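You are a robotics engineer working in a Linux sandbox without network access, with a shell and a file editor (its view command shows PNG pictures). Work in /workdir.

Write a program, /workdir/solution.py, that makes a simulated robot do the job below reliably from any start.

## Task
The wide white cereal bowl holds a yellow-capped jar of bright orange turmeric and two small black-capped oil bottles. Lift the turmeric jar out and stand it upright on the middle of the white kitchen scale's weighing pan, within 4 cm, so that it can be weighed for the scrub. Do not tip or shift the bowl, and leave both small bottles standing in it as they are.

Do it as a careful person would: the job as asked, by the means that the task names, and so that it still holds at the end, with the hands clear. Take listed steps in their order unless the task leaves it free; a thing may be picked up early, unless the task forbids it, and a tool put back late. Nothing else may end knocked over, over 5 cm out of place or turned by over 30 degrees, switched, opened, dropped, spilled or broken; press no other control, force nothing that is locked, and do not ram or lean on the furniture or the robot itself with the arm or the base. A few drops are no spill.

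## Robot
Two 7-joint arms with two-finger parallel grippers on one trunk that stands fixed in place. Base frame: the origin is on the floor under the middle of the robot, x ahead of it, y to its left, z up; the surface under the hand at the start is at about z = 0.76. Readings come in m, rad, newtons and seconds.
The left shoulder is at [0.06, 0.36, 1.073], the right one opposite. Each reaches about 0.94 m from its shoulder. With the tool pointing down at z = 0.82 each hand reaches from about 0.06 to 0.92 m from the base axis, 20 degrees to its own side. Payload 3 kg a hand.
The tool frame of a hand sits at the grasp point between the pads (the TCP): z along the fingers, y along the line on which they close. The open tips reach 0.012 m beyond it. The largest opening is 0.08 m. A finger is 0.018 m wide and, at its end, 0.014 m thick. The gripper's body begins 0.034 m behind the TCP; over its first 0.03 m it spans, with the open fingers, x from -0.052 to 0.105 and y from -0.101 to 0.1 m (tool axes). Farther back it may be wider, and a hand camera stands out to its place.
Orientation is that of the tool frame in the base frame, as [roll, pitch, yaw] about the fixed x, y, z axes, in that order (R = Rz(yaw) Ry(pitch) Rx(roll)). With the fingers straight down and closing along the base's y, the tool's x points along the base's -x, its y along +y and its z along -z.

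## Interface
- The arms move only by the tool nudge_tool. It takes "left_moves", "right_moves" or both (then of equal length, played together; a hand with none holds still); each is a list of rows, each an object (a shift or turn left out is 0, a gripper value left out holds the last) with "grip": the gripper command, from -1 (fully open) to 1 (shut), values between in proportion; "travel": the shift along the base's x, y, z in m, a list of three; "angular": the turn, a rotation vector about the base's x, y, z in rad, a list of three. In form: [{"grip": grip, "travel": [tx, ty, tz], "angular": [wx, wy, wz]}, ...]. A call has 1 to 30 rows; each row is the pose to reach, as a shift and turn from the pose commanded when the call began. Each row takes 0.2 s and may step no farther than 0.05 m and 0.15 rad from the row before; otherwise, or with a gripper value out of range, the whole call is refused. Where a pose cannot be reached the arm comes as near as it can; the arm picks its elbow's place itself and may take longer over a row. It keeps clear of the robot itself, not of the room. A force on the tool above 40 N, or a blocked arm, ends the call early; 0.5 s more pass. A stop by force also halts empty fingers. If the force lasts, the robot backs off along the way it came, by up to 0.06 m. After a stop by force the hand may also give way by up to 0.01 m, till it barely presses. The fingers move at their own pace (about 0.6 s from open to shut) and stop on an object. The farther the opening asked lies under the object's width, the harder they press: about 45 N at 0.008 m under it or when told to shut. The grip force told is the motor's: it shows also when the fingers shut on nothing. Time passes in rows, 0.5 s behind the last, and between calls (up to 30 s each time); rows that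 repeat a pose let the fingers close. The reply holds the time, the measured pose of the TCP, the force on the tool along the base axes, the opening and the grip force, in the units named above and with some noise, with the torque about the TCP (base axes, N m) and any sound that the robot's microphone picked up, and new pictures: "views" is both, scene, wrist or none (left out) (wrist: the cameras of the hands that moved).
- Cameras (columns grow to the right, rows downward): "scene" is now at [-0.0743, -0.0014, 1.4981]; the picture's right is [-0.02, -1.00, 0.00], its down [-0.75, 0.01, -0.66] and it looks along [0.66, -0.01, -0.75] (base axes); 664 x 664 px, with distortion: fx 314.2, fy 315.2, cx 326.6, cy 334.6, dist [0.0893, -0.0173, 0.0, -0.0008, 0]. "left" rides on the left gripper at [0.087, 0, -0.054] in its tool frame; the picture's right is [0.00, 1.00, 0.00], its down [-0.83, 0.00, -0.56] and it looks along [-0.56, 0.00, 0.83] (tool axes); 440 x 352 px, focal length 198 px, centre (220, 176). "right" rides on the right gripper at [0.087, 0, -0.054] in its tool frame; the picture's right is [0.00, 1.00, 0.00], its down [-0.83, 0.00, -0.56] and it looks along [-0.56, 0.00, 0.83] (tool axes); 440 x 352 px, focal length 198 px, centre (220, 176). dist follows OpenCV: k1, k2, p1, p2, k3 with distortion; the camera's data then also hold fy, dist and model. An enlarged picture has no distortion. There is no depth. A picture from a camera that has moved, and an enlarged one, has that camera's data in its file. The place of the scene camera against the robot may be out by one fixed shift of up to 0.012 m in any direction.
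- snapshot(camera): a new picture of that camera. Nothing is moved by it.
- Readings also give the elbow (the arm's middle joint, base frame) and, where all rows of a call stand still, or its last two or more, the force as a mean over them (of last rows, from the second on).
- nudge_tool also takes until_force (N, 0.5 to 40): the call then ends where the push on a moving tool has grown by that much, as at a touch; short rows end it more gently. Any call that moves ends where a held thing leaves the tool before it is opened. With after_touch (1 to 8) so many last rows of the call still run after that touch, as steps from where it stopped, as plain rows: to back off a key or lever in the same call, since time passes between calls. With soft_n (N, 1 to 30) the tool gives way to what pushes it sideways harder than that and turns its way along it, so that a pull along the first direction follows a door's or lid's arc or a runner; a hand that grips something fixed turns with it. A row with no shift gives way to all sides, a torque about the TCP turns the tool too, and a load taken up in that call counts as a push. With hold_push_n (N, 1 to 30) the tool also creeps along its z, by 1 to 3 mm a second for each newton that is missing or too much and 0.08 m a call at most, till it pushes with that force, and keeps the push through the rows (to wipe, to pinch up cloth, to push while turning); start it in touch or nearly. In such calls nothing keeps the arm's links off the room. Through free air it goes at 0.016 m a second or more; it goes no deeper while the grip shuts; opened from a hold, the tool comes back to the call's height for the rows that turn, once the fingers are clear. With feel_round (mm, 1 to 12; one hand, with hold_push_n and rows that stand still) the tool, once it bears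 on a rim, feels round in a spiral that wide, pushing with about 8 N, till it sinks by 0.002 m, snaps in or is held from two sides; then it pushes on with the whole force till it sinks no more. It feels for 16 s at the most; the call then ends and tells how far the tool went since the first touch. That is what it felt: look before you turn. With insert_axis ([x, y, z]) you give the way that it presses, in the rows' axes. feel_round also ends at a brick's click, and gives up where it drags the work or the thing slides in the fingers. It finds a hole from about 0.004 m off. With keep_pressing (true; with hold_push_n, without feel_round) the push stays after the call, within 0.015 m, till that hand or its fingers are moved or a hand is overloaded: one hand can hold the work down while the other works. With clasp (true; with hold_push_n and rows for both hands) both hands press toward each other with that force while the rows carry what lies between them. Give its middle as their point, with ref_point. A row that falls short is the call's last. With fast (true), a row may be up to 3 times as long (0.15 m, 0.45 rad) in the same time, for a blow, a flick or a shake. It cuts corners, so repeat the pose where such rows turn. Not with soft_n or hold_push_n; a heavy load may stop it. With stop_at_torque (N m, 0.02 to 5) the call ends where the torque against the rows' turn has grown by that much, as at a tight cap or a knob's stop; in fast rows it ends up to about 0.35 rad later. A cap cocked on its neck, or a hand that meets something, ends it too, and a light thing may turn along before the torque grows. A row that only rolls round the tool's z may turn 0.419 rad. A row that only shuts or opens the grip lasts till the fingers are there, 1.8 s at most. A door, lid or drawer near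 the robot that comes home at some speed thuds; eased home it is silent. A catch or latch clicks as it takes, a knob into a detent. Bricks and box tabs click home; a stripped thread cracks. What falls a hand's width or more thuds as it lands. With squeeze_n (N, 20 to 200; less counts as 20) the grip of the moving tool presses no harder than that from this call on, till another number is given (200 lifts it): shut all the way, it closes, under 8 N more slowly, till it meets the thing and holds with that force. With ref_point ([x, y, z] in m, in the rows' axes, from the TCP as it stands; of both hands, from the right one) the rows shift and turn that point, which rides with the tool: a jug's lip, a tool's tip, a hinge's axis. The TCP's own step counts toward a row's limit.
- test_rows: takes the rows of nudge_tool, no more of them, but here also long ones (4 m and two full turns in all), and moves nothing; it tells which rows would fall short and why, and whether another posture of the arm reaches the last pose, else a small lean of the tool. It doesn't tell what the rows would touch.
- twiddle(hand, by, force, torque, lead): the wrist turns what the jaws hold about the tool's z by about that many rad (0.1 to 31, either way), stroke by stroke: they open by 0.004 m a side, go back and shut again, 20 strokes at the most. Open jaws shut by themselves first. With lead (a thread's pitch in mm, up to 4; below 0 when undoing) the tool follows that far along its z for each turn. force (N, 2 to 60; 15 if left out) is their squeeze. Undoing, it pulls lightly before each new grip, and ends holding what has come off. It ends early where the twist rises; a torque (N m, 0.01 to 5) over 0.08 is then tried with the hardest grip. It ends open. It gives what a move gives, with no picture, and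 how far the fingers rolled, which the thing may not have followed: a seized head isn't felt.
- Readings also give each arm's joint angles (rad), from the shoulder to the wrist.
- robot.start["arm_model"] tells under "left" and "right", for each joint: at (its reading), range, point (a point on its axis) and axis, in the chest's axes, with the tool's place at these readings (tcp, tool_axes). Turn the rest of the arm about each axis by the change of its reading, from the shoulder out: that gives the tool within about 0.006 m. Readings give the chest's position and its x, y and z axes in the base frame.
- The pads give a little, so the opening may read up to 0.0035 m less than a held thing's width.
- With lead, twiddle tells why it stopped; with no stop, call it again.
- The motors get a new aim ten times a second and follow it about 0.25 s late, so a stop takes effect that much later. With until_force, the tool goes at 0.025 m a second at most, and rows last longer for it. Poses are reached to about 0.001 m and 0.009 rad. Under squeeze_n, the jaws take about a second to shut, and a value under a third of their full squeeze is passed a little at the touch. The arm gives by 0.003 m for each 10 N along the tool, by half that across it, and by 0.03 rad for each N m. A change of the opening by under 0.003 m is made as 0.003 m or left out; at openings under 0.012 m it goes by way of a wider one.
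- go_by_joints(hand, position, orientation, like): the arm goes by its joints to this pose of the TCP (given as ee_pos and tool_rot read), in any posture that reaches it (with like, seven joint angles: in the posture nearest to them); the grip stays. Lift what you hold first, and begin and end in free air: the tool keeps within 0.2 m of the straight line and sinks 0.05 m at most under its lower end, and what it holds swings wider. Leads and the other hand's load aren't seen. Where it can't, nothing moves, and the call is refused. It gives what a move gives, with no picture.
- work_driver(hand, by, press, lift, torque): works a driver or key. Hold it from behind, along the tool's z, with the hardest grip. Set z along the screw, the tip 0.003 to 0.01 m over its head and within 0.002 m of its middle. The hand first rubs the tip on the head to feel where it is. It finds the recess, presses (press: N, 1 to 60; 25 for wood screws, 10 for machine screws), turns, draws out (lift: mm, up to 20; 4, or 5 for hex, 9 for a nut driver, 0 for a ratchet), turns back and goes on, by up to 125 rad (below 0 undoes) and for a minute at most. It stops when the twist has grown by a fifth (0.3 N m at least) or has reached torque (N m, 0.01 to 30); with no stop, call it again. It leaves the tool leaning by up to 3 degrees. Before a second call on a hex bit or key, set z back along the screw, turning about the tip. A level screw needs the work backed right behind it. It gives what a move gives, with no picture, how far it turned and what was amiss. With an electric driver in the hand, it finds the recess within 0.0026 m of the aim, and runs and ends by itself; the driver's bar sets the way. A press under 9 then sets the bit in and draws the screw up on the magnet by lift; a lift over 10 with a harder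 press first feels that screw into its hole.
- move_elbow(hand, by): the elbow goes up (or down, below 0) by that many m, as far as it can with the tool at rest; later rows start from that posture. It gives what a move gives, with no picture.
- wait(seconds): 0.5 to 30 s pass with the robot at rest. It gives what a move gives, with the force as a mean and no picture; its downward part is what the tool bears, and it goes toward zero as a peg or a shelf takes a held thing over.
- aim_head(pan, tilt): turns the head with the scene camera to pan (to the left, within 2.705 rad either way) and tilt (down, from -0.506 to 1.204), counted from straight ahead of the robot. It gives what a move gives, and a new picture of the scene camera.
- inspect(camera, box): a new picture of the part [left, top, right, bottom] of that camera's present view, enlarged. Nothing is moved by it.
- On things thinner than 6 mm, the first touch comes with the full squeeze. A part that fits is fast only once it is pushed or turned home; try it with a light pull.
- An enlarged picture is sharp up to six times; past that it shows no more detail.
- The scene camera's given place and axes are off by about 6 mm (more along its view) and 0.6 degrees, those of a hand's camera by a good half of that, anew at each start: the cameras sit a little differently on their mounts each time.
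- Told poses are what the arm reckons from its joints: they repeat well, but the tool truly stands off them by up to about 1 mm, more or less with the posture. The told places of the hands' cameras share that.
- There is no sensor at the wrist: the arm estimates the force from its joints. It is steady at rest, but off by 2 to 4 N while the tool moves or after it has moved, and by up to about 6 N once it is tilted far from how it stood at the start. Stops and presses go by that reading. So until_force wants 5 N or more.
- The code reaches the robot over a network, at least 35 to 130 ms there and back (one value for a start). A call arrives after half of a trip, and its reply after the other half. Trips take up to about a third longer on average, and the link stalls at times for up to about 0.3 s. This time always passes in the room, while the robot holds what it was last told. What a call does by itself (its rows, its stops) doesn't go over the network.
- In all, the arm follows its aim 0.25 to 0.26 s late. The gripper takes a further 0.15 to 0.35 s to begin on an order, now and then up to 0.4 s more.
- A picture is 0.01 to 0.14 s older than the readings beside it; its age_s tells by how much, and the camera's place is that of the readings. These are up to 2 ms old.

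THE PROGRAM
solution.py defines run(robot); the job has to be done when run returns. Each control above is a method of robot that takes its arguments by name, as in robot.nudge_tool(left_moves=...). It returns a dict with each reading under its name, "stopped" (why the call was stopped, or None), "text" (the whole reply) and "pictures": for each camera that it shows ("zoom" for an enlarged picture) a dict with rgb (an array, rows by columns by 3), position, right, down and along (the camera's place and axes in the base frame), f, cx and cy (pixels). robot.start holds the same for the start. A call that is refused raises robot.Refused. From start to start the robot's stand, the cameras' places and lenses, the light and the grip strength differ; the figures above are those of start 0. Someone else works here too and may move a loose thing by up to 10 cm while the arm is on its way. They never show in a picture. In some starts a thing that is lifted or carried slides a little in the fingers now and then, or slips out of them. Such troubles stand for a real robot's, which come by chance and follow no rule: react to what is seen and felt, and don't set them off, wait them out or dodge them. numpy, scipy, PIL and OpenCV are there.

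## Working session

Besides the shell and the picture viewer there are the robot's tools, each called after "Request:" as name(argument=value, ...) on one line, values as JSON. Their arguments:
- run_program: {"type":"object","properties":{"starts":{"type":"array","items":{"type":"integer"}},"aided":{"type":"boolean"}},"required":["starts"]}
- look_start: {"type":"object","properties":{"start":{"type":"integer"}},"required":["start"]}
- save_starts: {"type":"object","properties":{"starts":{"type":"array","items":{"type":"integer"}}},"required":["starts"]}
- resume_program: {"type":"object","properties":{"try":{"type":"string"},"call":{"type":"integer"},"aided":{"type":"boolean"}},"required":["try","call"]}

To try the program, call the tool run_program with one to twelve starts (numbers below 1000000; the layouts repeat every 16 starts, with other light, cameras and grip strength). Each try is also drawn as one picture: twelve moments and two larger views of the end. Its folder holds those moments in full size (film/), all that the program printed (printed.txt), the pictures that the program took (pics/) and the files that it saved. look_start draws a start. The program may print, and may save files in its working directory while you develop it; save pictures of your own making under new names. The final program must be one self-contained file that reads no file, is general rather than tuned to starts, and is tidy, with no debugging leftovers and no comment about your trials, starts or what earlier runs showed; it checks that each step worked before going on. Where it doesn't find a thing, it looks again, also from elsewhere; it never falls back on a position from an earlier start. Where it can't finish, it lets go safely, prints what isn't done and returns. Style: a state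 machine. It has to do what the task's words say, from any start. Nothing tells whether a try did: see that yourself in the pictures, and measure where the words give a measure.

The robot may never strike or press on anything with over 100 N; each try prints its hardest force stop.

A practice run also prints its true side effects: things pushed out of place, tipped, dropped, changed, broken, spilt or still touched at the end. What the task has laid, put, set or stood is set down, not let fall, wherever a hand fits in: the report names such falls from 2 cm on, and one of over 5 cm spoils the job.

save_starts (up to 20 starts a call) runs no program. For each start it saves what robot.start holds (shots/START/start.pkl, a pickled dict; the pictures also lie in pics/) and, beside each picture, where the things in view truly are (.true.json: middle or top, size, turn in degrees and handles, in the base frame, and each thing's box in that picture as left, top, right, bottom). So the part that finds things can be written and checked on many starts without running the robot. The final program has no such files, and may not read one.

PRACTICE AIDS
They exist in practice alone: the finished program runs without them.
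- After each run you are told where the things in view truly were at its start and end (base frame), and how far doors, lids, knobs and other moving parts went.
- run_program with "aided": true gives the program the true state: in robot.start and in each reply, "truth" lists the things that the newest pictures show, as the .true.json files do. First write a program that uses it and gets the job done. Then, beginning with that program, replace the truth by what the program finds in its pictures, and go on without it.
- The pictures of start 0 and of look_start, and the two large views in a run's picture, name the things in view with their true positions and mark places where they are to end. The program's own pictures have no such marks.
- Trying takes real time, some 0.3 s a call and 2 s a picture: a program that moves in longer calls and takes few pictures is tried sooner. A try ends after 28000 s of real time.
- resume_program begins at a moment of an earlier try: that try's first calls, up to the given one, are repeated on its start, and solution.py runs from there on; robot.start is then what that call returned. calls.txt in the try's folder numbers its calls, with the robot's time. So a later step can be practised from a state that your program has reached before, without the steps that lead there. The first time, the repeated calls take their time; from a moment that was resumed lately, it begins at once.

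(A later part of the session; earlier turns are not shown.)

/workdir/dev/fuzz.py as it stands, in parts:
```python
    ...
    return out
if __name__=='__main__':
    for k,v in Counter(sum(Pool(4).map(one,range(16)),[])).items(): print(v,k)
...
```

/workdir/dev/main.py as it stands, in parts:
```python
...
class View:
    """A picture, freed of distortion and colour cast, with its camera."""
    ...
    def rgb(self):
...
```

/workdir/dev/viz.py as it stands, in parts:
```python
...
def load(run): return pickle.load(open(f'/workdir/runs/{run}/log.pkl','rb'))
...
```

Request:
run_program(starts=[100,101,102,103,104,105,106,107,108,109,110,111])

```text
start 100: the program ran to its end; ended at 50 s after 43 calls; force stops 0; side effects: none; picture: runs/025_start100/film.png
truly, at the start (base frame, m): turmeric jar middle [0.48, 0.133, 0.82], turned -90.0 degrees; kitchen scale pan top [0.693, -0.125, 0.778], turned -90.0 degrees; cereal bowl middle [0.48, 0.15, 0.794], turned -90.0 degrees; lavender oil bottle middle [0.489, 0.168, 0.809], turned -87.0 degrees; tea tree oil bottle middle [0.458, 0.162, 0.812], turned -95.0 degrees; lid middle [0.481, 0.136, 0.864], turned -90.0 degrees; lid middle [0.489, 0.168, 0.843], turned -87.0 degrees; lid middle [0.458, 0.163, 0.846], turned -95.0 degrees; kitchen scale tare button middle [0.589, -0.18, 0.779], slid to -0.0 (shut 0.0, open 0.002); kitchen scale middle [0.675, -0.125, 0.769], turned -90.0 degrees; mixing spatula middle [0.67, 0.175, 0.762], turned -12.0 degrees; large measuring spoon middle [0.715, 0.308, 0.769], turned 20.0 degrees; quilted glass jar middle [0.711, 0.401, 0.811], turned -90.0 degrees; medium measuring spoon middle [0.709, 0.1, 0.766], turned 7.0 degrees; small measuring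 spoon middle [0.691, 0.051, 0.765], turned -2.0 degrees; honey bottle middle [0.716, 0.491, 0.788], turned -66.0 degrees
truly, at the end (base frame, m): turmeric jar middle [0.48, 0.133, 0.82], turned -90.0 degrees; kitchen scale pan top [0.693, -0.125, 0.778], turned -90.0 degrees; cereal bowl middle [0.48, 0.15, 0.794], turned -90.0 degrees; lavender oil bottle middle [0.489, 0.168, 0.809], turned -87.0 degrees; tea tree oil bottle middle [0.458, 0.162, 0.812], turned -95.0 degrees; lid middle [0.481, 0.136, 0.864], turned -90.0 degrees; lid middle [0.458, 0.163, 0.846], turned -95.0 degrees; lid middle [0.489, 0.168, 0.843], turned -87.0 degrees; kitchen scale tare button middle [0.589, -0.18, 0.779], slid to -0.0 (shut 0.0, open 0.002); vanilla cap middle [0.66, 0.695, 0.858], turned -78.0 degrees; kitchen scale middle [0.675, -0.125, 0.769], turned -90.0 degrees; small measuring spoon middle [0.691, 0.051, 0.765], turned -2.0 degrees; vanilla extract bottle middle [0.66, 0.695, 0.811], turned -78.0 degrees; metal screw band middle [0.685, 0.598, 0.768], turned -60.0 degrees; honey bottle middle [0.716, 0.491, 0.788], turned -66.0 degrees; medium measuring spoon middle [0.709, 0.1, 0.766], turned 7.0 degrees
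truly, parts that move: kitchen scale tare button slides from 0 (shut) to 2 (open) mm: -0 at the start, -0 to -0 on the way, -0 at the end
Not done: the jar was not seen standing on the pan's middle: the jar is nowhere to be seen

start 101: the program ran to its end; ended at 42 s after 25 calls; force stops 0; side effects: none; picture: runs/025_start101/film.png
truly, at the start (base frame, m): turmeric jar middle [0.53, 0.134, 0.82], turned -90.0 degrees; kitchen scale pan top [0.743, -0.125, 0.778], turned -90.0 degrees; cereal bowl middle [0.53, 0.15, 0.794], turned -90.0 degrees; lavender oil bottle middle [0.539, 0.169, 0.809], turned -87.0 degrees; tea tree oil bottle middle [0.508, 0.163, 0.812], turned -95.0 degrees; kitchen scale tare button middle [0.639, -0.18, 0.779], slid to -0.0 (shut 0.0, open 0.002); lid middle [0.531, 0.136, 0.864], turned -90.0 degrees; lid middle [0.508, 0.163, 0.846], turned -95.0 degrees; lid middle [0.539, 0.168, 0.843], turned -87.0 degrees; kitchen scale middle [0.725, -0.125, 0.769], turned -90.0 degrees; small measuring spoon middle [0.741, 0.051, 0.765], turned -2.0 degrees; mixing spatula middle [0.72, 0.175, 0.762], turned -12.0 degrees; medium measuring spoon middle [0.759, 0.1, 0.766], turned 7.0 degrees; quilted glass jar middle [0.761, 0.401, 0.811], turned -90.0 degrees; large measuring spoon middle [0.765, 0.308, 0.769], turned 20.0 degrees
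truly, at the end (base frame, m): turmeric jar middle [0.744, -0.128, 0.828], turned -99.0 degrees; kitchen scale pan top [0.743, -0.125, 0.778], turned -90.0 degrees; cereal bowl middle [0.53, 0.15, 0.794], turned -90.0 degrees; lavender oil bottle middle [0.541, 0.167, 0.809], turned -86.0 degrees; tea tree oil bottle middle [0.511, 0.156, 0.809], turned -100.0 degrees; lid middle [0.512, 0.153, 0.843], turned -100.0 degrees; lid middle [0.541, 0.165, 0.843], turned -86.0 degrees; mixing spatula middle [0.72, 0.175, 0.762], turned -12.0 degrees; vanilla cap middle [0.71, 0.695, 0.858], turned -78.0 degrees; medium measuring spoon middle [0.759, 0.1, 0.766], turned 7.0 degrees; large measuring spoon middle [0.765, 0.308, 0.769], turned 20.0 degrees; quilted glass jar middle [0.761, 0.401, 0.811], turned -90.0 degrees; small measuring spoon middle [0.741, 0.051, 0.765], turned -2.0 degrees; vanilla extract bottle middle [0.71, 0.695, 0.811], turned -78.0 degrees
truly, parts that move: kitchen scale tare button slides from 0 (shut) to 2 (open) mm: -0 at the start, -0 to -0 on the way, -0 at the end
Done: the turmeric jar stands on the middle of the scale's pan.

start 102: the program ran to its end; ended at 41 s after 25 calls; force stops 0; side effects: none; picture: runs/025_start102/film.png
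truly, at the start (base frame, m): turmeric jar middle [0.53, 0.084, 0.82], turned -90.0 degrees; kitchen scale pan top [0.743, -0.175, 0.778], turned -90.0 degrees; cereal bowl middle [0.53, 0.1, 0.794], turned -90.0 degrees; lavender oil bottle middle [0.539, 0.119, 0.809], turned -87.0 degrees; tea tree oil bottle middle [0.508, 0.113, 0.812], turned -95.0 degrees; lid middle [0.531, 0.086, 0.864], turned -90.0 degrees; lid middle [0.539, 0.118, 0.843], turned -87.0 degrees; lid middle [0.508, 0.113, 0.846], turned -95.0 degrees; kitchen scale tare button middle [0.639, -0.23, 0.779], slid to -0.0 (shut 0.0, open 0.002); mixing spatula middle [0.72, 0.125, 0.762], turned -12.0 degrees; large measuring spoon middle [0.765, 0.258, 0.769], turned 20.0 degrees; quilted glass jar middle [0.761, 0.351, 0.811], turned -90.0 degrees; medium measuring spoon middle [0.759, 0.05, 0.766], turned 7.0 degrees; kitchen scale middle [0.725, -0.175, 0.769], turned -90.0 degrees; small measuring spoon middle [0.741, 0.001, 0.765], turned -2.0 degrees; honey bottle middle [0.766, 0.441, 0.788], turned -66.0 degrees
truly, at the end (base frame, m): turmeric jar middle [0.746, -0.18, 0.828], turned -98.0 degrees; kitchen scale pan top [0.743, -0.175, 0.778], turned -90.0 degrees; cereal bowl middle [0.53, 0.1, 0.794], turned -90.0 degrees; lavender oil bottle middle [0.54, 0.117, 0.808], turned -86.0 degrees; tea tree oil bottle middle [0.511, 0.106, 0.808], turned -95.0 degrees; lid middle [0.51, 0.106, 0.843], turned -95.0 degrees; lid middle [0.54, 0.116, 0.843], turned -86.0 degrees; mixing spatula middle [0.72, 0.125, 0.762], turned -12.0 degrees; vanilla cap middle [0.71, 0.645, 0.858], turned -78.0 degrees; medium measuring spoon middle [0.759, 0.05, 0.766], turned 7.0 degrees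; large measuring spoon middle [0.765, 0.258, 0.769], turned 20.0 degrees; quilted glass jar middle [0.761, 0.351, 0.811], turned -90.0 degrees; small measuring spoon middle [0.741, 0.001, 0.765], turned -2.0 degrees; vanilla extract bottle middle [0.71, 0.645, 0.811], turned -78.0 degrees
truly, parts that move: kitchen scale tare button slides from 0 (shut) to 2 (open) mm: -0 at the start, -0 to -0 on the way, -0 at the end
Done: the turmeric jar stands on the middle of the scale's pan.

start 103: the program ran to its end; ended at 43 s after 28 calls; force stops 0; side effects: none; picture: runs/025_start103/film.png
truly, at the start (base frame, m): turmeric jar middle [0.48, 0.133, 0.82], turned -90.0 degrees; kitchen scale pan top [0.693, -0.125, 0.778], turned -90.0 degrees; cereal bowl middle [0.48, 0.15, 0.794], turned -90.0 degrees; lavender oil bottle middle [0.489, 0.168, 0.809], turned -87.0 degrees; tea tree oil bottle middle [0.458, 0.162, 0.812], turned -95.0 degrees; lid middle [0.481, 0.136, 0.864], turned -90.0 degrees; lid middle [0.489, 0.168, 0.843], turned -87.0 degrees; lid middle [0.458, 0.163, 0.846], turned -95.0 degrees; kitchen scale tare button middle [0.589, -0.18, 0.779], slid to -0.0 (shut 0.0, open 0.002); mixing spatula middle [0.67, 0.175, 0.762], turned -12.0 degrees; medium measuring spoon middle [0.709, 0.1, 0.766], turned 7.0 degrees; kitchen scale middle [0.675, -0.125, 0.769], turned -90.0 degrees; large measuring spoon middle [0.715, 0.308, 0.769], turned 20.0 degrees; small measuring spoon middle [0.691, 0.051, 0.765], turned -2.0 degrees; quilted glass jar middle [0.711, 0.401, 0.811], turned -90.0 degrees; honey bottle middle [0.716, 0.491, 0.788], turned -66.0 degrees
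truly, at the end (base frame, m): turmeric jar middle [0.695, -0.129, 0.828], turned -100.0 degrees; kitchen scale pan top [0.693, -0.125, 0.778], turned -90.0 degrees; cereal bowl middle [0.48, 0.15, 0.794], turned -90.0 degrees; lavender oil bottle middle [0.49, 0.167, 0.808], turned -86.0 degrees; tea tree oil bottle middle [0.461, 0.156, 0.808], turned -97.0 degrees; lid middle [0.46, 0.156, 0.843], turned -97.0 degrees; lid middle [0.49, 0.165, 0.843], turned -86.0 degrees; vanilla cap middle [0.66, 0.695, 0.858], turned -78.0 degrees; mixing spatula middle [0.67, 0.175, 0.762], turned -12.0 degrees; medium measuring spoon middle [0.709, 0.1, 0.766], turned 7.0 degrees; vanilla extract bottle middle [0.66, 0.695, 0.811], turned -78.0 degrees; small measuring spoon middle [0.691, 0.051, 0.765], turned -2.0 degrees; large measuring spoon middle [0.715, 0.308, 0.769], turned 20.0 degrees; quilted glass jar middle [0.711, 0.401, 0.811], turned -90.0 degrees; metal screw band middle [0.685, 0.598, 0.768], turned -60.0 degrees; honey bottle middle [0.716, 0.491, 0.788], turned -66.0 degrees
truly, parts that move: kitchen scale tare button slides from 0 (shut) to 2 (open) mm: -0 at the start, -0 to -0 on the way, -0 at the end
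Done: the turmeric jar stands on the middle of the scale's pan.

start 104: the program ran to its end; ended at 41 s after 25 calls; force stops 0; side effects: none; picture: runs/025_start104/film.png
truly, at the start (base frame, m): turmeric jar middle [0.53, 0.134, 0.82], turned -90.0 degrees; kitchen scale pan top [0.743, -0.125, 0.778], turned -90.0 degrees; cereal bowl middle [0.53, 0.15, 0.794], turned -90.0 degrees; lavender oil bottle middle [0.539, 0.169, 0.809], turned -87.0 degrees; tea tree oil bottle middle [0.508, 0.163, 0.812], turned -95.0 degrees; lid middle [0.531, 0.136, 0.864], turned -90.0 degrees; lid middle [0.539, 0.168, 0.843], turned -87.0 degrees; lid middle [0.508, 0.163, 0.846], turned -95.0 degrees; mixing spatula middle [0.72, 0.175, 0.762], turned -12.0 degrees; kitchen scale tare button middle [0.639, -0.18, 0.779], slid to -0.0 (shut 0.0, open 0.002); medium measuring spoon middle [0.759, 0.1, 0.766], turned 7.0 degrees; small measuring spoon middle [0.741, 0.051, 0.765], turned -2.0 degrees; large measuring spoon middle [0.765, 0.308, 0.769], turned 20.0 degrees; quilted glass jar middle [0.761, 0.401, 0.811], turned -90.0 degrees; kitchen scale middle [0.725, -0.125, 0.769], turned -90.0 degrees; second window handle middle [0.476, -0.579, 1.327], turned to 0.0 degrees (shut 0.0, open 90.0)
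truly, at the end (base frame, m): turmeric jar middle [0.743, -0.129, 0.828], turned -99.0 degrees; kitchen scale pan top [0.743, -0.125, 0.778], turned -90.0 degrees; cereal bowl middle [0.53, 0.15, 0.794], turned -90.0 degrees; lavender oil bottle middle [0.54, 0.167, 0.808], turned -85.0 degrees; tea tree oil bottle middle [0.51, 0.156, 0.809], turned -95.0 degrees; lid middle [0.511, 0.153, 0.843], turned -95.0 degrees; lid middle [0.539, 0.166, 0.843], turned -85.0 degrees; mixing spatula middle [0.72, 0.175, 0.762], turned -12.0 degrees; vanilla cap middle [0.71, 0.695, 0.858], turned -78.0 degrees; medium measuring spoon middle [0.759, 0.1, 0.766], turned 7.0 degrees; small measuring spoon middle [0.741, 0.051, 0.765], turned -2.0 degrees; large measuring spoon middle [0.765, 0.308, 0.769], turned 20.0 degrees; quilted glass jar middle [0.761, 0.401, 0.811], turned -90.0 degrees; vanilla extract bottle middle [0.71, 0.695, 0.811], turned -78.0 degrees
truly, parts that move: kitchen scale tare button slides from 0 (shut) to 2 (open) mm: -0 at the start, -0 to -0 on the way, -0 at the end; second window handle turns from 0 (shut) to 90 (open) degrees: 0 at the start, 0 to 0 on the way, 0 at the end
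Done: the turmeric jar stands on the middle of the scale's pan.

start 105: the program ran to its end; ended at 41 s after 25 calls; force stops 0; side effects: none; picture: runs/025_start105/film.png
truly, at the start (base frame, m): turmeric jar middle [0.53, 0.083, 0.82], turned -90.0 degrees; kitchen scale pan top [0.743, -0.175, 0.778], turned -90.0 degrees; cereal bowl middle [0.53, 0.1, 0.794], turned -90.0 degrees; lavender oil bottle middle [0.539, 0.118, 0.809], turned -87.0 degrees; tea tree oil bottle middle [0.508, 0.112, 0.812], turned -95.0 degrees; lid middle [0.531, 0.086, 0.864], turned -90.0 degrees; lid middle [0.539, 0.118, 0.843], turned -87.0 degrees; lid middle [0.508, 0.113, 0.846], turned -95.0 degrees; mixing spatula middle [0.72, 0.125, 0.762], turned -12.0 degrees; large measuring spoon middle [0.765, 0.258, 0.769], turned 20.0 degrees; medium measuring spoon middle [0.759, 0.05, 0.766], turned 7.0 degrees; quilted glass jar middle [0.761, 0.351, 0.811], turned -90.0 degrees; small measuring spoon middle [0.741, 0.001, 0.765], turned -2.0 degrees; kitchen scale tare button middle [0.639, -0.23, 0.779], slid to -0.0 (shut 0.0, open 0.002); honey bottle middle [0.766, 0.441, 0.788], turned -66.0 degrees; second window handle middle [0.476, -0.629, 1.327], turned to 0.0 degrees (shut 0.0, open 90.0)
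truly, at the end (base frame, m): turmeric jar middle [0.744, -0.18, 0.828], turned -103.0 degrees; kitchen scale pan top [0.743, -0.175, 0.778], turned -90.0 degrees; cereal bowl middle [0.53, 0.1, 0.794], turned -90.0 degrees; lavender oil bottle middle [0.539, 0.117, 0.808], turned -86.0 degrees; tea tree oil bottle middle [0.51, 0.105, 0.809], turned -99.0 degrees; lid middle [0.511, 0.101, 0.843], turned -99.0 degrees; lid middle [0.539, 0.116, 0.843], turned -86.0 degrees; mixing spatula middle [0.72, 0.125, 0.762], turned -12.0 degrees; vanilla cap middle [0.71, 0.645, 0.858], turned -78.0 degrees; medium measuring spoon middle [0.759, 0.05, 0.766], turned 7.0 degrees; large measuring spoon middle [0.765, 0.258, 0.769], turned 20.0 degrees; quilted glass jar middle [0.761, 0.351, 0.811], turned -90.0 degrees; small measuring spoon middle [0.741, 0.001, 0.765], turned -2.0 degrees; vanilla extract bottle middle [0.71, 0.645, 0.811], turned -78.0 degrees
truly, parts that move: kitchen scale tare button slides from 0 (shut) to 2 (open) mm: -0 at the start, -0 to -0 on the way, -0 at the end; second window handle turns from 0 (shut) to 90 (open) degrees: 0 at the start, 0 to 0 on the way, 0 at the end
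Done: the turmeric jar stands on the middle of the scale's pan.

start 106: the program ran to its end; ended at 42 s after 28 calls; force stops 0; side effects: none; picture: runs/025_start106/film.png
truly, at the start (base frame, m): turmeric jar middle [0.48, 0.133, 0.82], turned -90.0 degrees; kitchen scale pan top [0.693, -0.125, 0.778], turned -90.0 degrees; cereal bowl middle [0.48, 0.15, 0.794], turned -90.0 degrees; lavender oil bottle middle [0.489, 0.168, 0.809], turned -87.0 degrees; tea tree oil bottle middle [0.458, 0.162, 0.812], turned -95.0 degrees; lid middle [0.489, 0.168, 0.843], turned -87.0 degrees; quilted glass jar middle [0.711, 0.401, 0.811], turned -90.0 degrees; lid middle [0.481, 0.136, 0.864], turned -90.0 degrees; kitchen scale tare button middle [0.589, -0.18, 0.779], slid to -0.0 (shut 0.0, open 0.002); lid middle [0.458, 0.163, 0.846], turned -95.0 degrees; large measuring spoon middle [0.715, 0.308, 0.769], turned 20.0 degrees; mixing spatula middle [0.67, 0.175, 0.762], turned -12.0 degrees; honey bottle middle [0.716, 0.491, 0.788], turned -66.0 degrees; kitchen scale middle [0.675, -0.125, 0.769], turned -90.0 degrees; medium measuring spoon middle [0.709, 0.1, 0.766], turned 7.0 degrees; honey cap middle [0.793, 0.525, 0.788], turned -66.0 degrees
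truly, at the end (base frame, m): turmeric jar middle [0.694, -0.128, 0.828], turned -101.0 degrees; kitchen scale pan top [0.693, -0.125, 0.778], turned -90.0 degrees; cereal bowl middle [0.48, 0.15, 0.794], turned -90.0 degrees; lavender oil bottle middle [0.49, 0.167, 0.808], turned -86.0 degrees; tea tree oil bottle middle [0.46, 0.156, 0.809], turned -96.0 degrees; lid middle [0.461, 0.153, 0.843], turned -96.0 degrees; lid middle [0.489, 0.166, 0.843], turned -86.0 degrees; vanilla cap middle [0.66, 0.695, 0.858], turned -78.0 degrees; mixing spatula middle [0.67, 0.175, 0.762], turned -12.0 degrees; medium measuring spoon middle [0.709, 0.1, 0.766], turned 7.0 degrees; vanilla extract bottle middle [0.66, 0.695, 0.811], turned -78.0 degrees; small measuring spoon middle [0.691, 0.051, 0.765], turned -2.0 degrees; large measuring spoon middle [0.715, 0.308, 0.769], turned 20.0 degrees; quilted glass jar middle [0.711, 0.401, 0.811], turned -90.0 degrees; metal screw band middle [0.685, 0.598, 0.768], turned -60.0 degrees; honey bottle middle [0.716, 0.491, 0.788], turned -66.0 degrees
truly, parts that move: kitchen scale tare button slides from 0 (shut) to 2 (open) mm: -0 at the start, -0 to -0 on the way, -0 at the end
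Done: the turmeric jar stands on the middle of the scale's pan.

start 107: the program ran to its end; ended at 41 s after 25 calls; force stops 0; side effects: none; picture: runs/025_start107/film.png
truly, at the start (base frame, m): turmeric jar middle [0.53, 0.133, 0.82], turned -90.0 degrees; kitchen scale pan top [0.743, -0.125, 0.778], turned -90.0 degrees; cereal bowl middle [0.53, 0.15, 0.794], turned -90.0 degrees; lavender oil bottle middle [0.539, 0.168, 0.809], turned -87.0 degrees; tea tree oil bottle middle [0.508, 0.162, 0.812], turned -95.0 degrees; lid middle [0.508, 0.163, 0.846], turned -95.0 degrees; lid middle [0.531, 0.136, 0.864], turned -90.0 degrees; lid middle [0.539, 0.168, 0.843], turned -87.0 degrees; kitchen scale tare button middle [0.639, -0.18, 0.779], slid to -0.0 (shut 0.0, open 0.002); mixing spatula middle [0.72, 0.175, 0.762], turned -12.0 degrees; kitchen scale middle [0.725, -0.125, 0.769], turned -90.0 degrees; medium measuring spoon middle [0.759, 0.1, 0.766], turned 7.0 degrees; large measuring spoon middle [0.765, 0.308, 0.769], turned 20.0 degrees; small measuring spoon middle [0.741, 0.051, 0.765], turned -2.0 degrees; quilted glass jar middle [0.761, 0.401, 0.811], turned -90.0 degrees; honey bottle middle [0.766, 0.491, 0.788], turned -66.0 degrees
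truly, at the end (base frame, m): turmeric jar middle [0.743, -0.128, 0.828], turned -99.0 degrees; kitchen scale pan top [0.743, -0.125, 0.778], turned -90.0 degrees; cereal bowl middle [0.53, 0.15, 0.794], turned -90.0 degrees; lavender oil bottle middle [0.54, 0.167, 0.809], turned -86.0 degrees; tea tree oil bottle middle [0.51, 0.156, 0.808], turned -99.0 degrees; lid middle [0.51, 0.155, 0.843], turned -99.0 degrees; lid middle [0.54, 0.165, 0.843], turned -86.0 degrees; mixing spatula middle [0.72, 0.175, 0.762], turned -12.0 degrees; medium measuring spoon middle [0.759, 0.1, 0.766], turned 7.0 degrees; small measuring spoon middle [0.741, 0.051, 0.765], turned -2.0 degrees; large measuring spoon middle [0.765, 0.308, 0.769], turned 20.0 degrees; quilted glass jar middle [0.761, 0.401, 0.811], turned -90.0 degrees; vanilla extract bottle middle [0.71, 0.695, 0.811], turned -78.0 degrees
truly, parts that move: kitchen scale tare button slides from 0 (shut) to 2 (open) mm: -0 at the start, -0 to -0 on the way, -0 at the end
Done: the turmeric jar stands on the middle of the scale's pan.

start 108: the program ran to its end; ended at 40 s after 25 calls; force stops 0; side effects: none; picture: runs/025_start108/film.png
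truly, at the start (base frame, m): turmeric jar middle [0.53, 0.133, 0.82], turned -90.0 degrees; kitchen scale pan top [0.743, -0.125, 0.778], turned -90.0 degrees; cereal bowl middle [0.53, 0.15, 0.794], turned -90.0 degrees; lavender oil bottle middle [0.539, 0.168, 0.809], turned -87.0 degrees; tea tree oil bottle middle [0.508, 0.162, 0.812], turned -95.0 degrees; lid middle [0.531, 0.136, 0.864], turned -90.0 degrees; lid middle [0.539, 0.168, 0.843], turned -87.0 degrees; lid middle [0.508, 0.163, 0.846], turned -95.0 degrees; kitchen scale tare button middle [0.639, -0.18, 0.779], slid to -0.0 (shut 0.0, open 0.002); quilted glass jar middle [0.761, 0.401, 0.811], turned -90.0 degrees; large measuring spoon middle [0.765, 0.308, 0.769], turned 20.0 degrees; mixing spatula middle [0.72, 0.175, 0.762], turned -12.0 degrees; kitchen scale middle [0.725, -0.125, 0.769], turned -90.0 degrees; honey bottle middle [0.766, 0.491, 0.788], turned -66.0 degrees; medium measuring spoon middle [0.759, 0.1, 0.766], turned 7.0 degrees; small measuring spoon middle [0.741, 0.051, 0.765], turned -2.0 degrees
truly, at the end (base frame, m): turmeric jar middle [0.744, -0.13, 0.828], turned -101.0 degrees; kitchen scale pan top [0.743, -0.125, 0.778], turned -90.0 degrees; cereal bowl middle [0.53, 0.15, 0.794], turned -90.0 degrees; lavender oil bottle middle [0.54, 0.167, 0.809], turned -86.0 degrees; tea tree oil bottle middle [0.511, 0.156, 0.809], turned -98.0 degrees; lid middle [0.512, 0.153, 0.843], turned -98.0 degrees; lid middle [0.541, 0.165, 0.843], turned -86.0 degrees; mixing spatula middle [0.72, 0.175, 0.762], turned -12.0 degrees; medium measuring spoon middle [0.759, 0.1, 0.766], turned 7.0 degrees; large measuring spoon middle [0.765, 0.308, 0.769], turned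 20.0 degrees; small measuring spoon middle [0.741, 0.051, 0.765], turned -2.0 degrees; quilted glass jar middle [0.761, 0.401, 0.811], turned -90.0 degrees; vanilla extract bottle middle [0.71, 0.695, 0.811], turned -78.0 degrees
truly, parts that move: kitchen scale tare button slides from 0 (shut) to 2 (open) mm: -0 at the start, -0 to -0 on the way, -0 at the end
Done: the turmeric jar stands on the middle of the scale's pan.

start 109: the program ran to its end; ended at 41 s after 25 calls; force stops 0; side effects: none; picture: runs/025_start109/film.png
truly, at the start (base frame, m): turmeric jar middle [0.53, 0.133, 0.82], turned -90.0 degrees; kitchen scale pan top [0.743, -0.125, 0.778], turned -90.0 degrees; cereal bowl middle [0.53, 0.15, 0.794], turned -90.0 degrees; lavender oil bottle middle [0.539, 0.168, 0.809], turned -87.0 degrees; tea tree oil bottle middle [0.508, 0.162, 0.812], turned -95.0 degrees; lid middle [0.531, 0.136, 0.864], turned -90.0 degrees; lid middle [0.508, 0.163, 0.846], turned -95.0 degrees; lid middle [0.539, 0.168, 0.843], turned -87.0 degrees; kitchen scale tare button middle [0.639, -0.18, 0.779], slid to -0.0 (shut 0.0, open 0.002); kitchen scale middle [0.725, -0.125, 0.769], turned -90.0 degrees; mixing spatula middle [0.72, 0.175, 0.762], turned -12.0 degrees; quilted glass jar middle [0.761, 0.401, 0.811], turned -90.0 degrees; large measuring spoon middle [0.765, 0.308, 0.769], turned 20.0 degrees; medium measuring spoon middle [0.759, 0.1, 0.766], turned 7.0 degrees; small measuring spoon middle [0.741, 0.051, 0.765], turned -2.0 degrees
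truly, at the end (base frame, m): turmeric jar middle [0.743, -0.127, 0.828], turned -99.0 degrees; kitchen scale pan top [0.743, -0.125, 0.778], turned -90.0 degrees; cereal bowl middle [0.53, 0.15, 0.794], turned -90.0 degrees; lavender oil bottle middle [0.54, 0.167, 0.808], turned -86.0 degrees; tea tree oil bottle middle [0.51, 0.156, 0.808], turned -96.0 degrees; lid middle [0.51, 0.155, 0.843], turned -96.0 degrees; lid middle [0.539, 0.166, 0.843], turned -86.0 degrees; mixing spatula middle [0.72, 0.175, 0.762], turned -12.0 degrees; medium measuring spoon middle [0.759, 0.1, 0.766], turned 7.0 degrees; small measuring spoon middle [0.741, 0.051, 0.765], turned -2.0 degrees; large measuring spoon middle [0.765, 0.308, 0.769], turned 20.0 degrees; quilted glass jar middle [0.761, 0.401, 0.811], turned -90.0 degrees; vanilla extract bottle middle [0.71, 0.695, 0.811], turned -78.0 degrees
truly, parts that move: kitchen scale tare button slides from 0 (shut) to 2 (open) mm: -0 at the start, -0 to -0 on the way, -0 at the end
Done: the turmeric jar stands on the middle of the scale's pan.

start 110: the program ran to its end; ended at 39 s after 25 calls; force stops 0; side effects: none; picture: runs/025_start110/film.png
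truly, at the start (base frame, m): turmeric jar middle [0.53, 0.133, 0.82], turned -90.0 degrees; kitchen scale pan top [0.743, -0.125, 0.778], turned -90.0 degrees; cereal bowl middle [0.53, 0.15, 0.794], turned -90.0 degrees; lavender oil bottle middle [0.539, 0.168, 0.809], turned -87.0 degrees; tea tree oil bottle middle [0.508, 0.162, 0.812], turned -95.0 degrees; lid middle [0.539, 0.168, 0.843], turned -87.0 degrees; lid middle [0.531, 0.136, 0.864], turned -90.0 degrees; lid middle [0.508, 0.163, 0.846], turned -95.0 degrees; kitchen scale tare button middle [0.639, -0.18, 0.779], slid to -0.0 (shut 0.0, open 0.002); kitchen scale middle [0.725, -0.125, 0.769], turned -90.0 degrees; quilted glass jar middle [0.761, 0.401, 0.811], turned -90.0 degrees; mixing spatula middle [0.72, 0.175, 0.762], turned -12.0 degrees; large measuring spoon middle [0.765, 0.308, 0.769], turned 20.0 degrees; honey bottle middle [0.766, 0.491, 0.788], turned -66.0 degrees; medium measuring spoon middle [0.759, 0.1, 0.766], turned 7.0 degrees; small measuring spoon middle [0.741, 0.051, 0.765], turned -2.0 degrees
truly, at the end (base frame, m): turmeric jar middle [0.744, -0.128, 0.828], turned -101.0 degrees; kitchen scale pan top [0.743, -0.125, 0.778], turned -90.0 degrees; cereal bowl middle [0.53, 0.15, 0.794], turned -90.0 degrees; lavender oil bottle middle [0.541, 0.167, 0.809], turned -86.0 degrees; tea tree oil bottle middle [0.511, 0.156, 0.809], turned -100.0 degrees; lid middle [0.512, 0.153, 0.843], turned -100.0 degrees; lid middle [0.541, 0.165, 0.843], turned -86.0 degrees; mixing spatula middle [0.72, 0.175, 0.762], turned -12.0 degrees; medium measuring spoon middle [0.759, 0.1, 0.766], turned 7.0 degrees; small measuring spoon middle [0.741, 0.051, 0.765], turned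 -2.0 degrees; large measuring spoon middle [0.765, 0.308, 0.769], turned 20.0 degrees; quilted glass jar middle [0.761, 0.401, 0.811], turned -90.0 degrees; vanilla extract bottle middle [0.71, 0.695, 0.811], turned -78.0 degrees
truly, parts that move: kitchen scale tare button slides from 0 (shut) to 2 (open) mm: -0 at the start, -0 to -0 on the way, -0 at the end
Done: the turmeric jar stands on the middle of the scale's pan.

start 111: the program ran to its end; ended at 41 s after 25 calls; force stops 0; side effects: none; picture: runs/025_start111/film.png
truly, at the start (base frame, m): turmeric jar middle [0.53, 0.133, 0.82], turned -90.0 degrees; kitchen scale pan top [0.743, -0.125, 0.778], turned -90.0 degrees; cereal bowl middle [0.53, 0.15, 0.794], turned -90.0 degrees; lavender oil bottle middle [0.539, 0.168, 0.809], turned -87.0 degrees; tea tree oil bottle middle [0.508, 0.162, 0.812], turned -95.0 degrees; lid middle [0.539, 0.168, 0.843], turned -87.0 degrees; lid middle [0.531, 0.136, 0.864], turned -90.0 degrees; lid middle [0.508, 0.163, 0.846], turned -95.0 degrees; quilted glass jar middle [0.761, 0.401, 0.811], turned -90.0 degrees; kitchen scale tare button middle [0.639, -0.18, 0.779], slid to -0.0 (shut 0.0, open 0.002); large measuring spoon middle [0.765, 0.308, 0.769], turned 20.0 degrees; mixing spatula middle [0.72, 0.175, 0.762], turned -12.0 degrees; honey bottle middle [0.766, 0.491, 0.788], turned -66.0 degrees; kitchen scale middle [0.725, -0.125, 0.769], turned -90.0 degrees; medium measuring spoon middle [0.759, 0.1, 0.766], turned 7.0 degrees; small measuring spoon middle [0.741, 0.051, 0.765], turned -2.0 degrees
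truly, at the end (base frame, m): turmeric jar middle [0.744, -0.128, 0.828], turned -99.0 degrees; kitchen scale pan top [0.743, -0.125, 0.778], turned -90.0 degrees; cereal bowl middle [0.53, 0.15, 0.794], turned -90.0 degrees; lavender oil bottle middle [0.54, 0.167, 0.808], turned -85.0 degrees; tea tree oil bottle middle [0.511, 0.156, 0.808], turned -94.0 degrees; lid middle [0.51, 0.156, 0.843], turned -94.0 degrees; lid middle [0.54, 0.165, 0.843], turned -85.0 degrees; mixing spatula middle [0.72, 0.175, 0.762], turned -12.0 degrees; vanilla cap middle [0.71, 0.695, 0.858], turned -78.0 degrees; medium measuring spoon middle [0.759, 0.1, 0.766], turned 7.0 degrees; small measuring spoon middle [0.741, 0.051, 0.765], turned -2.0 degrees; large measuring spoon middle [0.765, 0.308, 0.769], turned 20.0 degrees; quilted glass jar middle [0.761, 0.401, 0.811], turned -90.0 degrees; vanilla extract bottle middle [0.71, 0.695, 0.811], turned -78.0 degrees
truly, parts that move: kitchen scale tare button slides from 0 (shut) to 2 (open) mm: -0 at the start, -0 to -0 on the way, -0 at the end
Done: the turmeric jar stands on the middle of the scale's pan.
```

```bash
cd /workdir && cat runs/025_start100/calls.txt | tr '\n' ';' | cut -c1-1100; ls runs/025_start100/pics | grep png | tr '\n' ' '; cat runs/025_start100/pics/$(ls runs/025_start100/pics | grep right.json | sed -n 3p); cd dev; cat > pics.py <<'EOF'
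from viz import *
import json,glob,os
def pic(path):
    p=json.load(open(path[:-4]+'.json')); p['rgb']=cv2.imread(path)[...,::-1].copy(); return p
if __name__=='__main__':
    fs=sorted(glob.glob(f'/workdir/runs/{sys.argv[1]}/pics/*right.png'))[int(sys.argv[2]):int(sys.argv[3])]; ims=[]
    for f in fs:
        im=cv2.imread(f); cv2.putText(im,os.path.basename(f),(3,14),0,0.5,(255,0,0),1); ims.append(im)
    while len(ims)%3: ims.append(0*im)
    cv2.imwrite('m.png',np.vstack([np.hstack(ims[k:k+3]) for k in range(0,len(ims),3)]))
EOF
python pics.py 025_start100 1 10
```

```text
1 3.9 s nudge_tool;2 4.0 s snapshot;3 8.8 s nudge_tool;4 8.9 s snapshot;5 10.4 s nudge_tool;6 13.2 s nudge_tool;7 13.3 s snapshot;8 14.5 s nudge_tool;9 17.3 s nudge_tool;10 17.4 s snapshot;11 17.6 s snapshot;12 19.4 s nudge_tool;13 19.4 s snapshot;14 19.5 s snapshot;15 21.2 s nudge_tool;16 21.3 s snapshot;17 22.9 s nudge_tool;18 25.5 s nudge_tool;19 25.6 s snapshot;20 26.8 s nudge_tool;21 29.1 s nudge_tool;22 29.2 s snapshot;23 30.8 s nudge_tool;24 33.4 s nudge_tool;25 33.4 s snapshot;26 34.5 s nudge_tool;27 36.9 s nudge_tool;28 37.0 s snapshot;29 37.1 s snapshot;30 38.6 s nudge_tool;31 38.7 s snapshot;32 38.9 s snapshot;33 40.5 s nudge_tool;34 40.5 s snapshot;35 41.8 s nudge_tool;36 41.8 s snapshot;37 44.0 s nudge_tool;38 44.0 s snapshot;39 46.2 s nudge_tool;40 46.3 s snapshot;41 48.7 s nudge_tool;42 48.8 s snapshot;43 50.0 s nudge_tool;
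000_left.png 000_right.png 000_scene.png 002_right.png 005_right.png 008_right.png 012_right.png 013_left.png 015_right.png 016_scene.png 018_right.png 022_right.png 025_right.png 029_right.png 033_right.png 034_left.png 036_right.png 037_scene.png 039_right.png 041_right.png 044_right.png 046_right.png 048_right.png {"position": [0.4804, 0.1361, 1.0597], "right": [-0.8203, -0.5719, 0.0022], "down": [-0.5393, 0.7749, 0.3296], "along": [-0.1901, 0.2693, -0.9441], "f": 198.1, "cx": 220.0, "cy": 176.0, "age_s": 0.026}
```

View /workdir/dev/m.png

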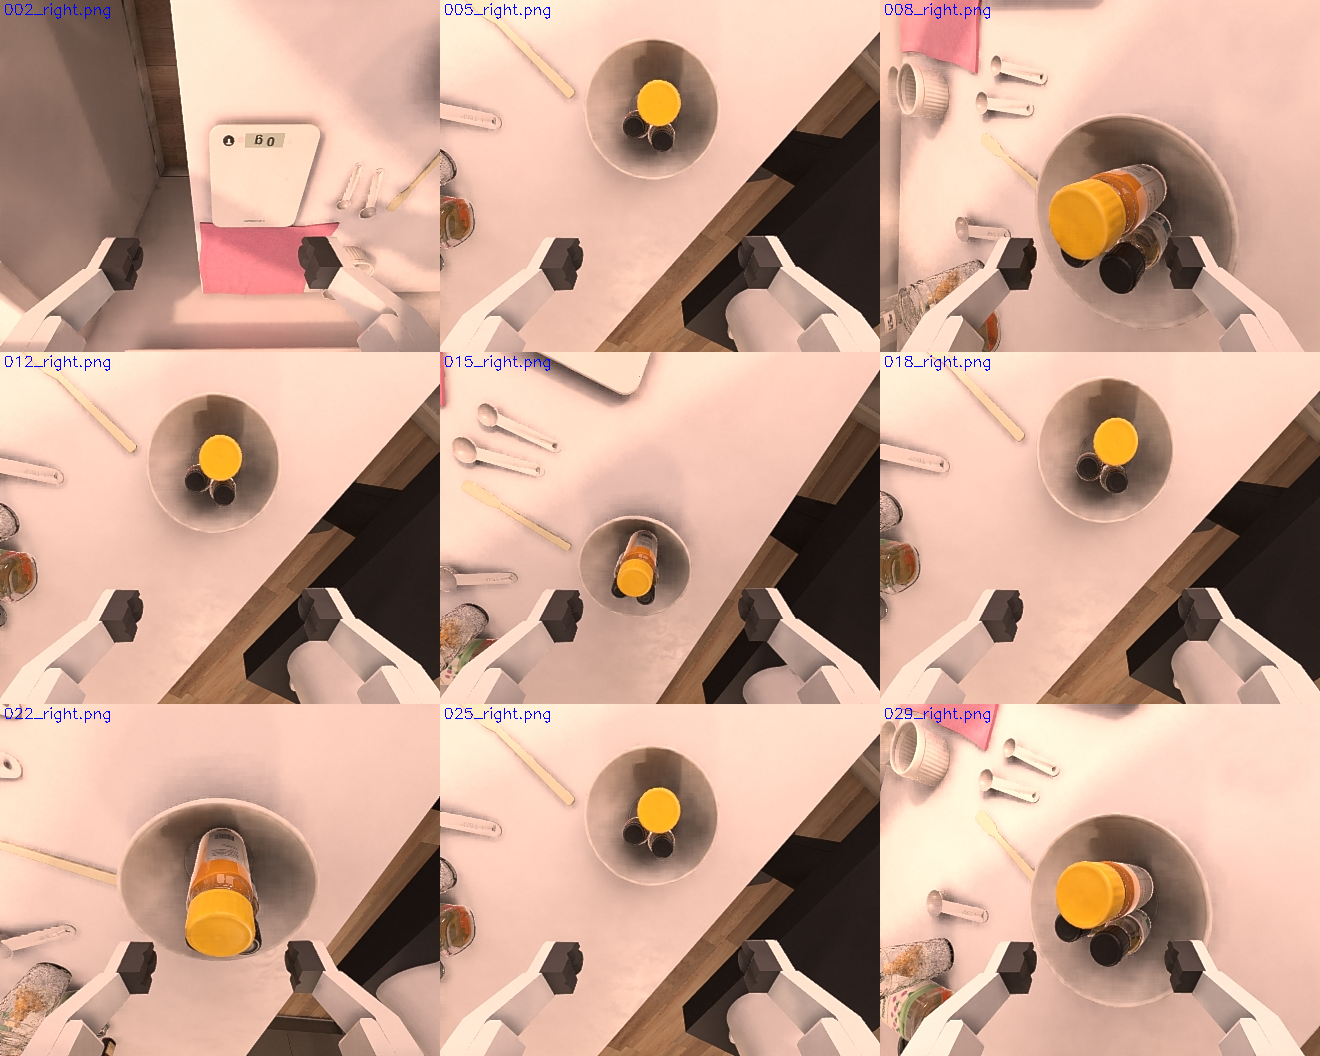

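```bash
cd /workdir/dev && cat > /tmp/a.py <<'EOF'
import sys; sys.path.insert(0,'/workdir/dev')
from pics import *
for n,pts in (('005',[(219,102)]),('008',[(205,218),(232,205),(252,195)]),('022',[(220,228),(220,196),(222,165)]),('029',[(207,192),(250,190)])):
    p=pic(f'/workdir/runs/025_start100/pics/{n}_right.png'); v=View(p); raw=p['rgb']/255.
    s=raw[::4,::4].reshape(-1,3); hi,lo=s.max(1),s.min(1)
    g=s[(hi>0.4)&(hi<0.97)&(lo>0.55*hi)]; wb=np.median(g/g.mean(1,keepdims=True),axis=0)
    print(n,'greys',((hi>0.4)&(hi<0.97)&(lo>0.8*hi)).sum(),'applied',(raw[100,100]/v.rgb[100,100]),'true cast',wb)
    for x,y in pts:
        c=raw[y-2:y+3,x-2:x+3].mean((0,1)); H=lambda c:cv2.cvtColor(np.float32([[c]]),cv2.COLOR_RGB2HSV)[0,0]
        print('   raw',c,H(c),'balanced',H(c/wb))
EOF
python /tmp/a.py; ls ../shots | wc -l; ls ../shots/5 ../shots/5/pics; head -c 600 ../shots/5/pics/*left.true.json
```

```text
005 greys 11 applied [1. 1. 1.] true cast [1.184 0.955 0.862]
   raw [0.998 0.703 0.141] [39.389  0.859  0.998] balanced [50.645  0.806  0.842]
008 greys 3 applied [1. 1. 1.] true cast [1.184 0.952 0.864]
   raw [0.905 0.585 0.113] [35.779  0.875  0.905] balanced [45.817  0.829  0.764]
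   raw [0.931 0.598 0.125] [35.199  0.866  0.931] balanced [45.174  0.816  0.786]
   raw [0.686 0.364 0.148] [24.133  0.785  0.686] balanced [31.068  0.705  0.579]
022 greys 4 applied [1. 1. 1.] true cast [1.184 0.954 0.862]
   raw [0.917 0.605 0.152] [35.506  0.835  0.917] balanced [45.866  0.773  0.775]
   raw [0.998 0.675 0.149] [37.173  0.851  0.998] balanced [47.856  0.795  0.843]
   raw [0.896 0.485 0.124] [28.024  0.861  0.896] balanced [35.629  0.81   0.757]
029 greys 10 applied [1. 1. 1.] true cast [1.186 0.953 0.862]
   raw [0.972 0.629 0.135] [35.471  0.861  0.972] balanced [45.626  0.809  0.819]
   raw [0.633 0.331 0.142] [23.084  0.776  0.633] balanced [29.664  0.691  0.534]
76
../shots/5:
pics
start.pkl

../shots/5/pics:
000_left.json
000_left.png
000_left.true.json
000_right.json
000_right.png
000_right.true.json
000_scene.json
000_scene.png
000_scene.true.json
{"time_s": 0.0, "things": [{"name": "turmeric jar", "centre": [0.53, 0.134, 0.82], "size": [0.043, 0.043, 0.1], "yaw": -90.0, "tilt": 3, "foot_top_z": [0.769, 0.871], "box": [85, 76, 134, 121]}, {"name": "kitchen scale pan", "top": [0.743, -0.125, 0.778], "size": [0.146, 0.14], "yaw": -90.0}, {"name": "cereal bowl", "centre": [0.53, 0.15, 0.794], "size": [0.15, 0.148, 0.068], "yaw": -90.0, "tilt": 0, "foot_top_z": [0.76, 0.828], "box": [49, 16, 187, 157]}, {"name": "lavender oil bottle", "centre": [0.539, 0.169, 0.809], "size": [0.032, 0.032, 0.08], "yaw": -87.0, "tilt": 1, "foot_top_z": [0.76
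```

Request:
save_starts(starts=[76,77,78,79,80,81,82,83,84,85,86,87,88,89,90,91,92,93,94,100])

```text
shots/76: start.pkl, pics/000_scene.true.json, pics/000_right.true.json, pics/000_left.true.json
shots/77: start.pkl, pics/000_scene.true.json, pics/000_right.true.json, pics/000_left.true.json
shots/78: start.pkl, pics/000_scene.true.json, pics/000_right.true.json, pics/000_left.true.json
shots/79: start.pkl, pics/000_scene.true.json, pics/000_right.true.json, pics/000_left.true.json
shots/80: start.pkl, pics/000_scene.true.json, pics/000_right.true.json, pics/000_left.true.json
shots/81: start.pkl, pics/000_scene.true.json, pics/000_right.true.json, pics/000_left.true.json
shots/82: start.pkl, pics/000_scene.true.json, pics/000_right.true.json, pics/000_left.true.json
shots/83: start.pkl, pics/000_scene.true.json, pics/000_right.true.json, pics/000_left.true.json
shots/84: start.pkl, pics/000_scene.true.json, pics/000_right.true.json, pics/000_left.true.json
shots/85: start.pkl, pics/000_scene.true.json, pics/000_right.true.json, pics/000_left.true.json
shots/86: start.pkl, pics/000_scene.true.json, pics/000_right.true.json, pics/000_left.true.json
shots/87: start.pkl, pics/000_scene.true.json, pics/000_right.true.json, pics/000_left.true.json
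shots/88: start.pkl, pics/000_scene.true.json, pics/000_right.true.json, pics/000_left.true.json
shots/89: start.pkl, pics/000_scene.true.json, pics/000_right.true.json, pics/000_left.true.json
shots/90: start.pkl, pics/000_scene.true.json, pics/000_right.true.json, pics/000_left.true.json
shots/91: start.pkl, pics/000_scene.true.json, pics/000_right.true.json, pics/000_left.true.json
shots/92: start.pkl, pics/000_scene.true.json, pics/000_right.true.json, pics/000_left.true.json
shots/93: start.pkl, pics/000_scene.true.json, pics/000_right.true.json, pics/000_left.true.json
shots/94: start.pkl, pics/000_scene.true.json, pics/000_right.true.json, pics/000_left.true.json
shots/100: start.pkl, pics/000_scene.true.json, pics/000_right.true.json, pics/000_left.true.json
```

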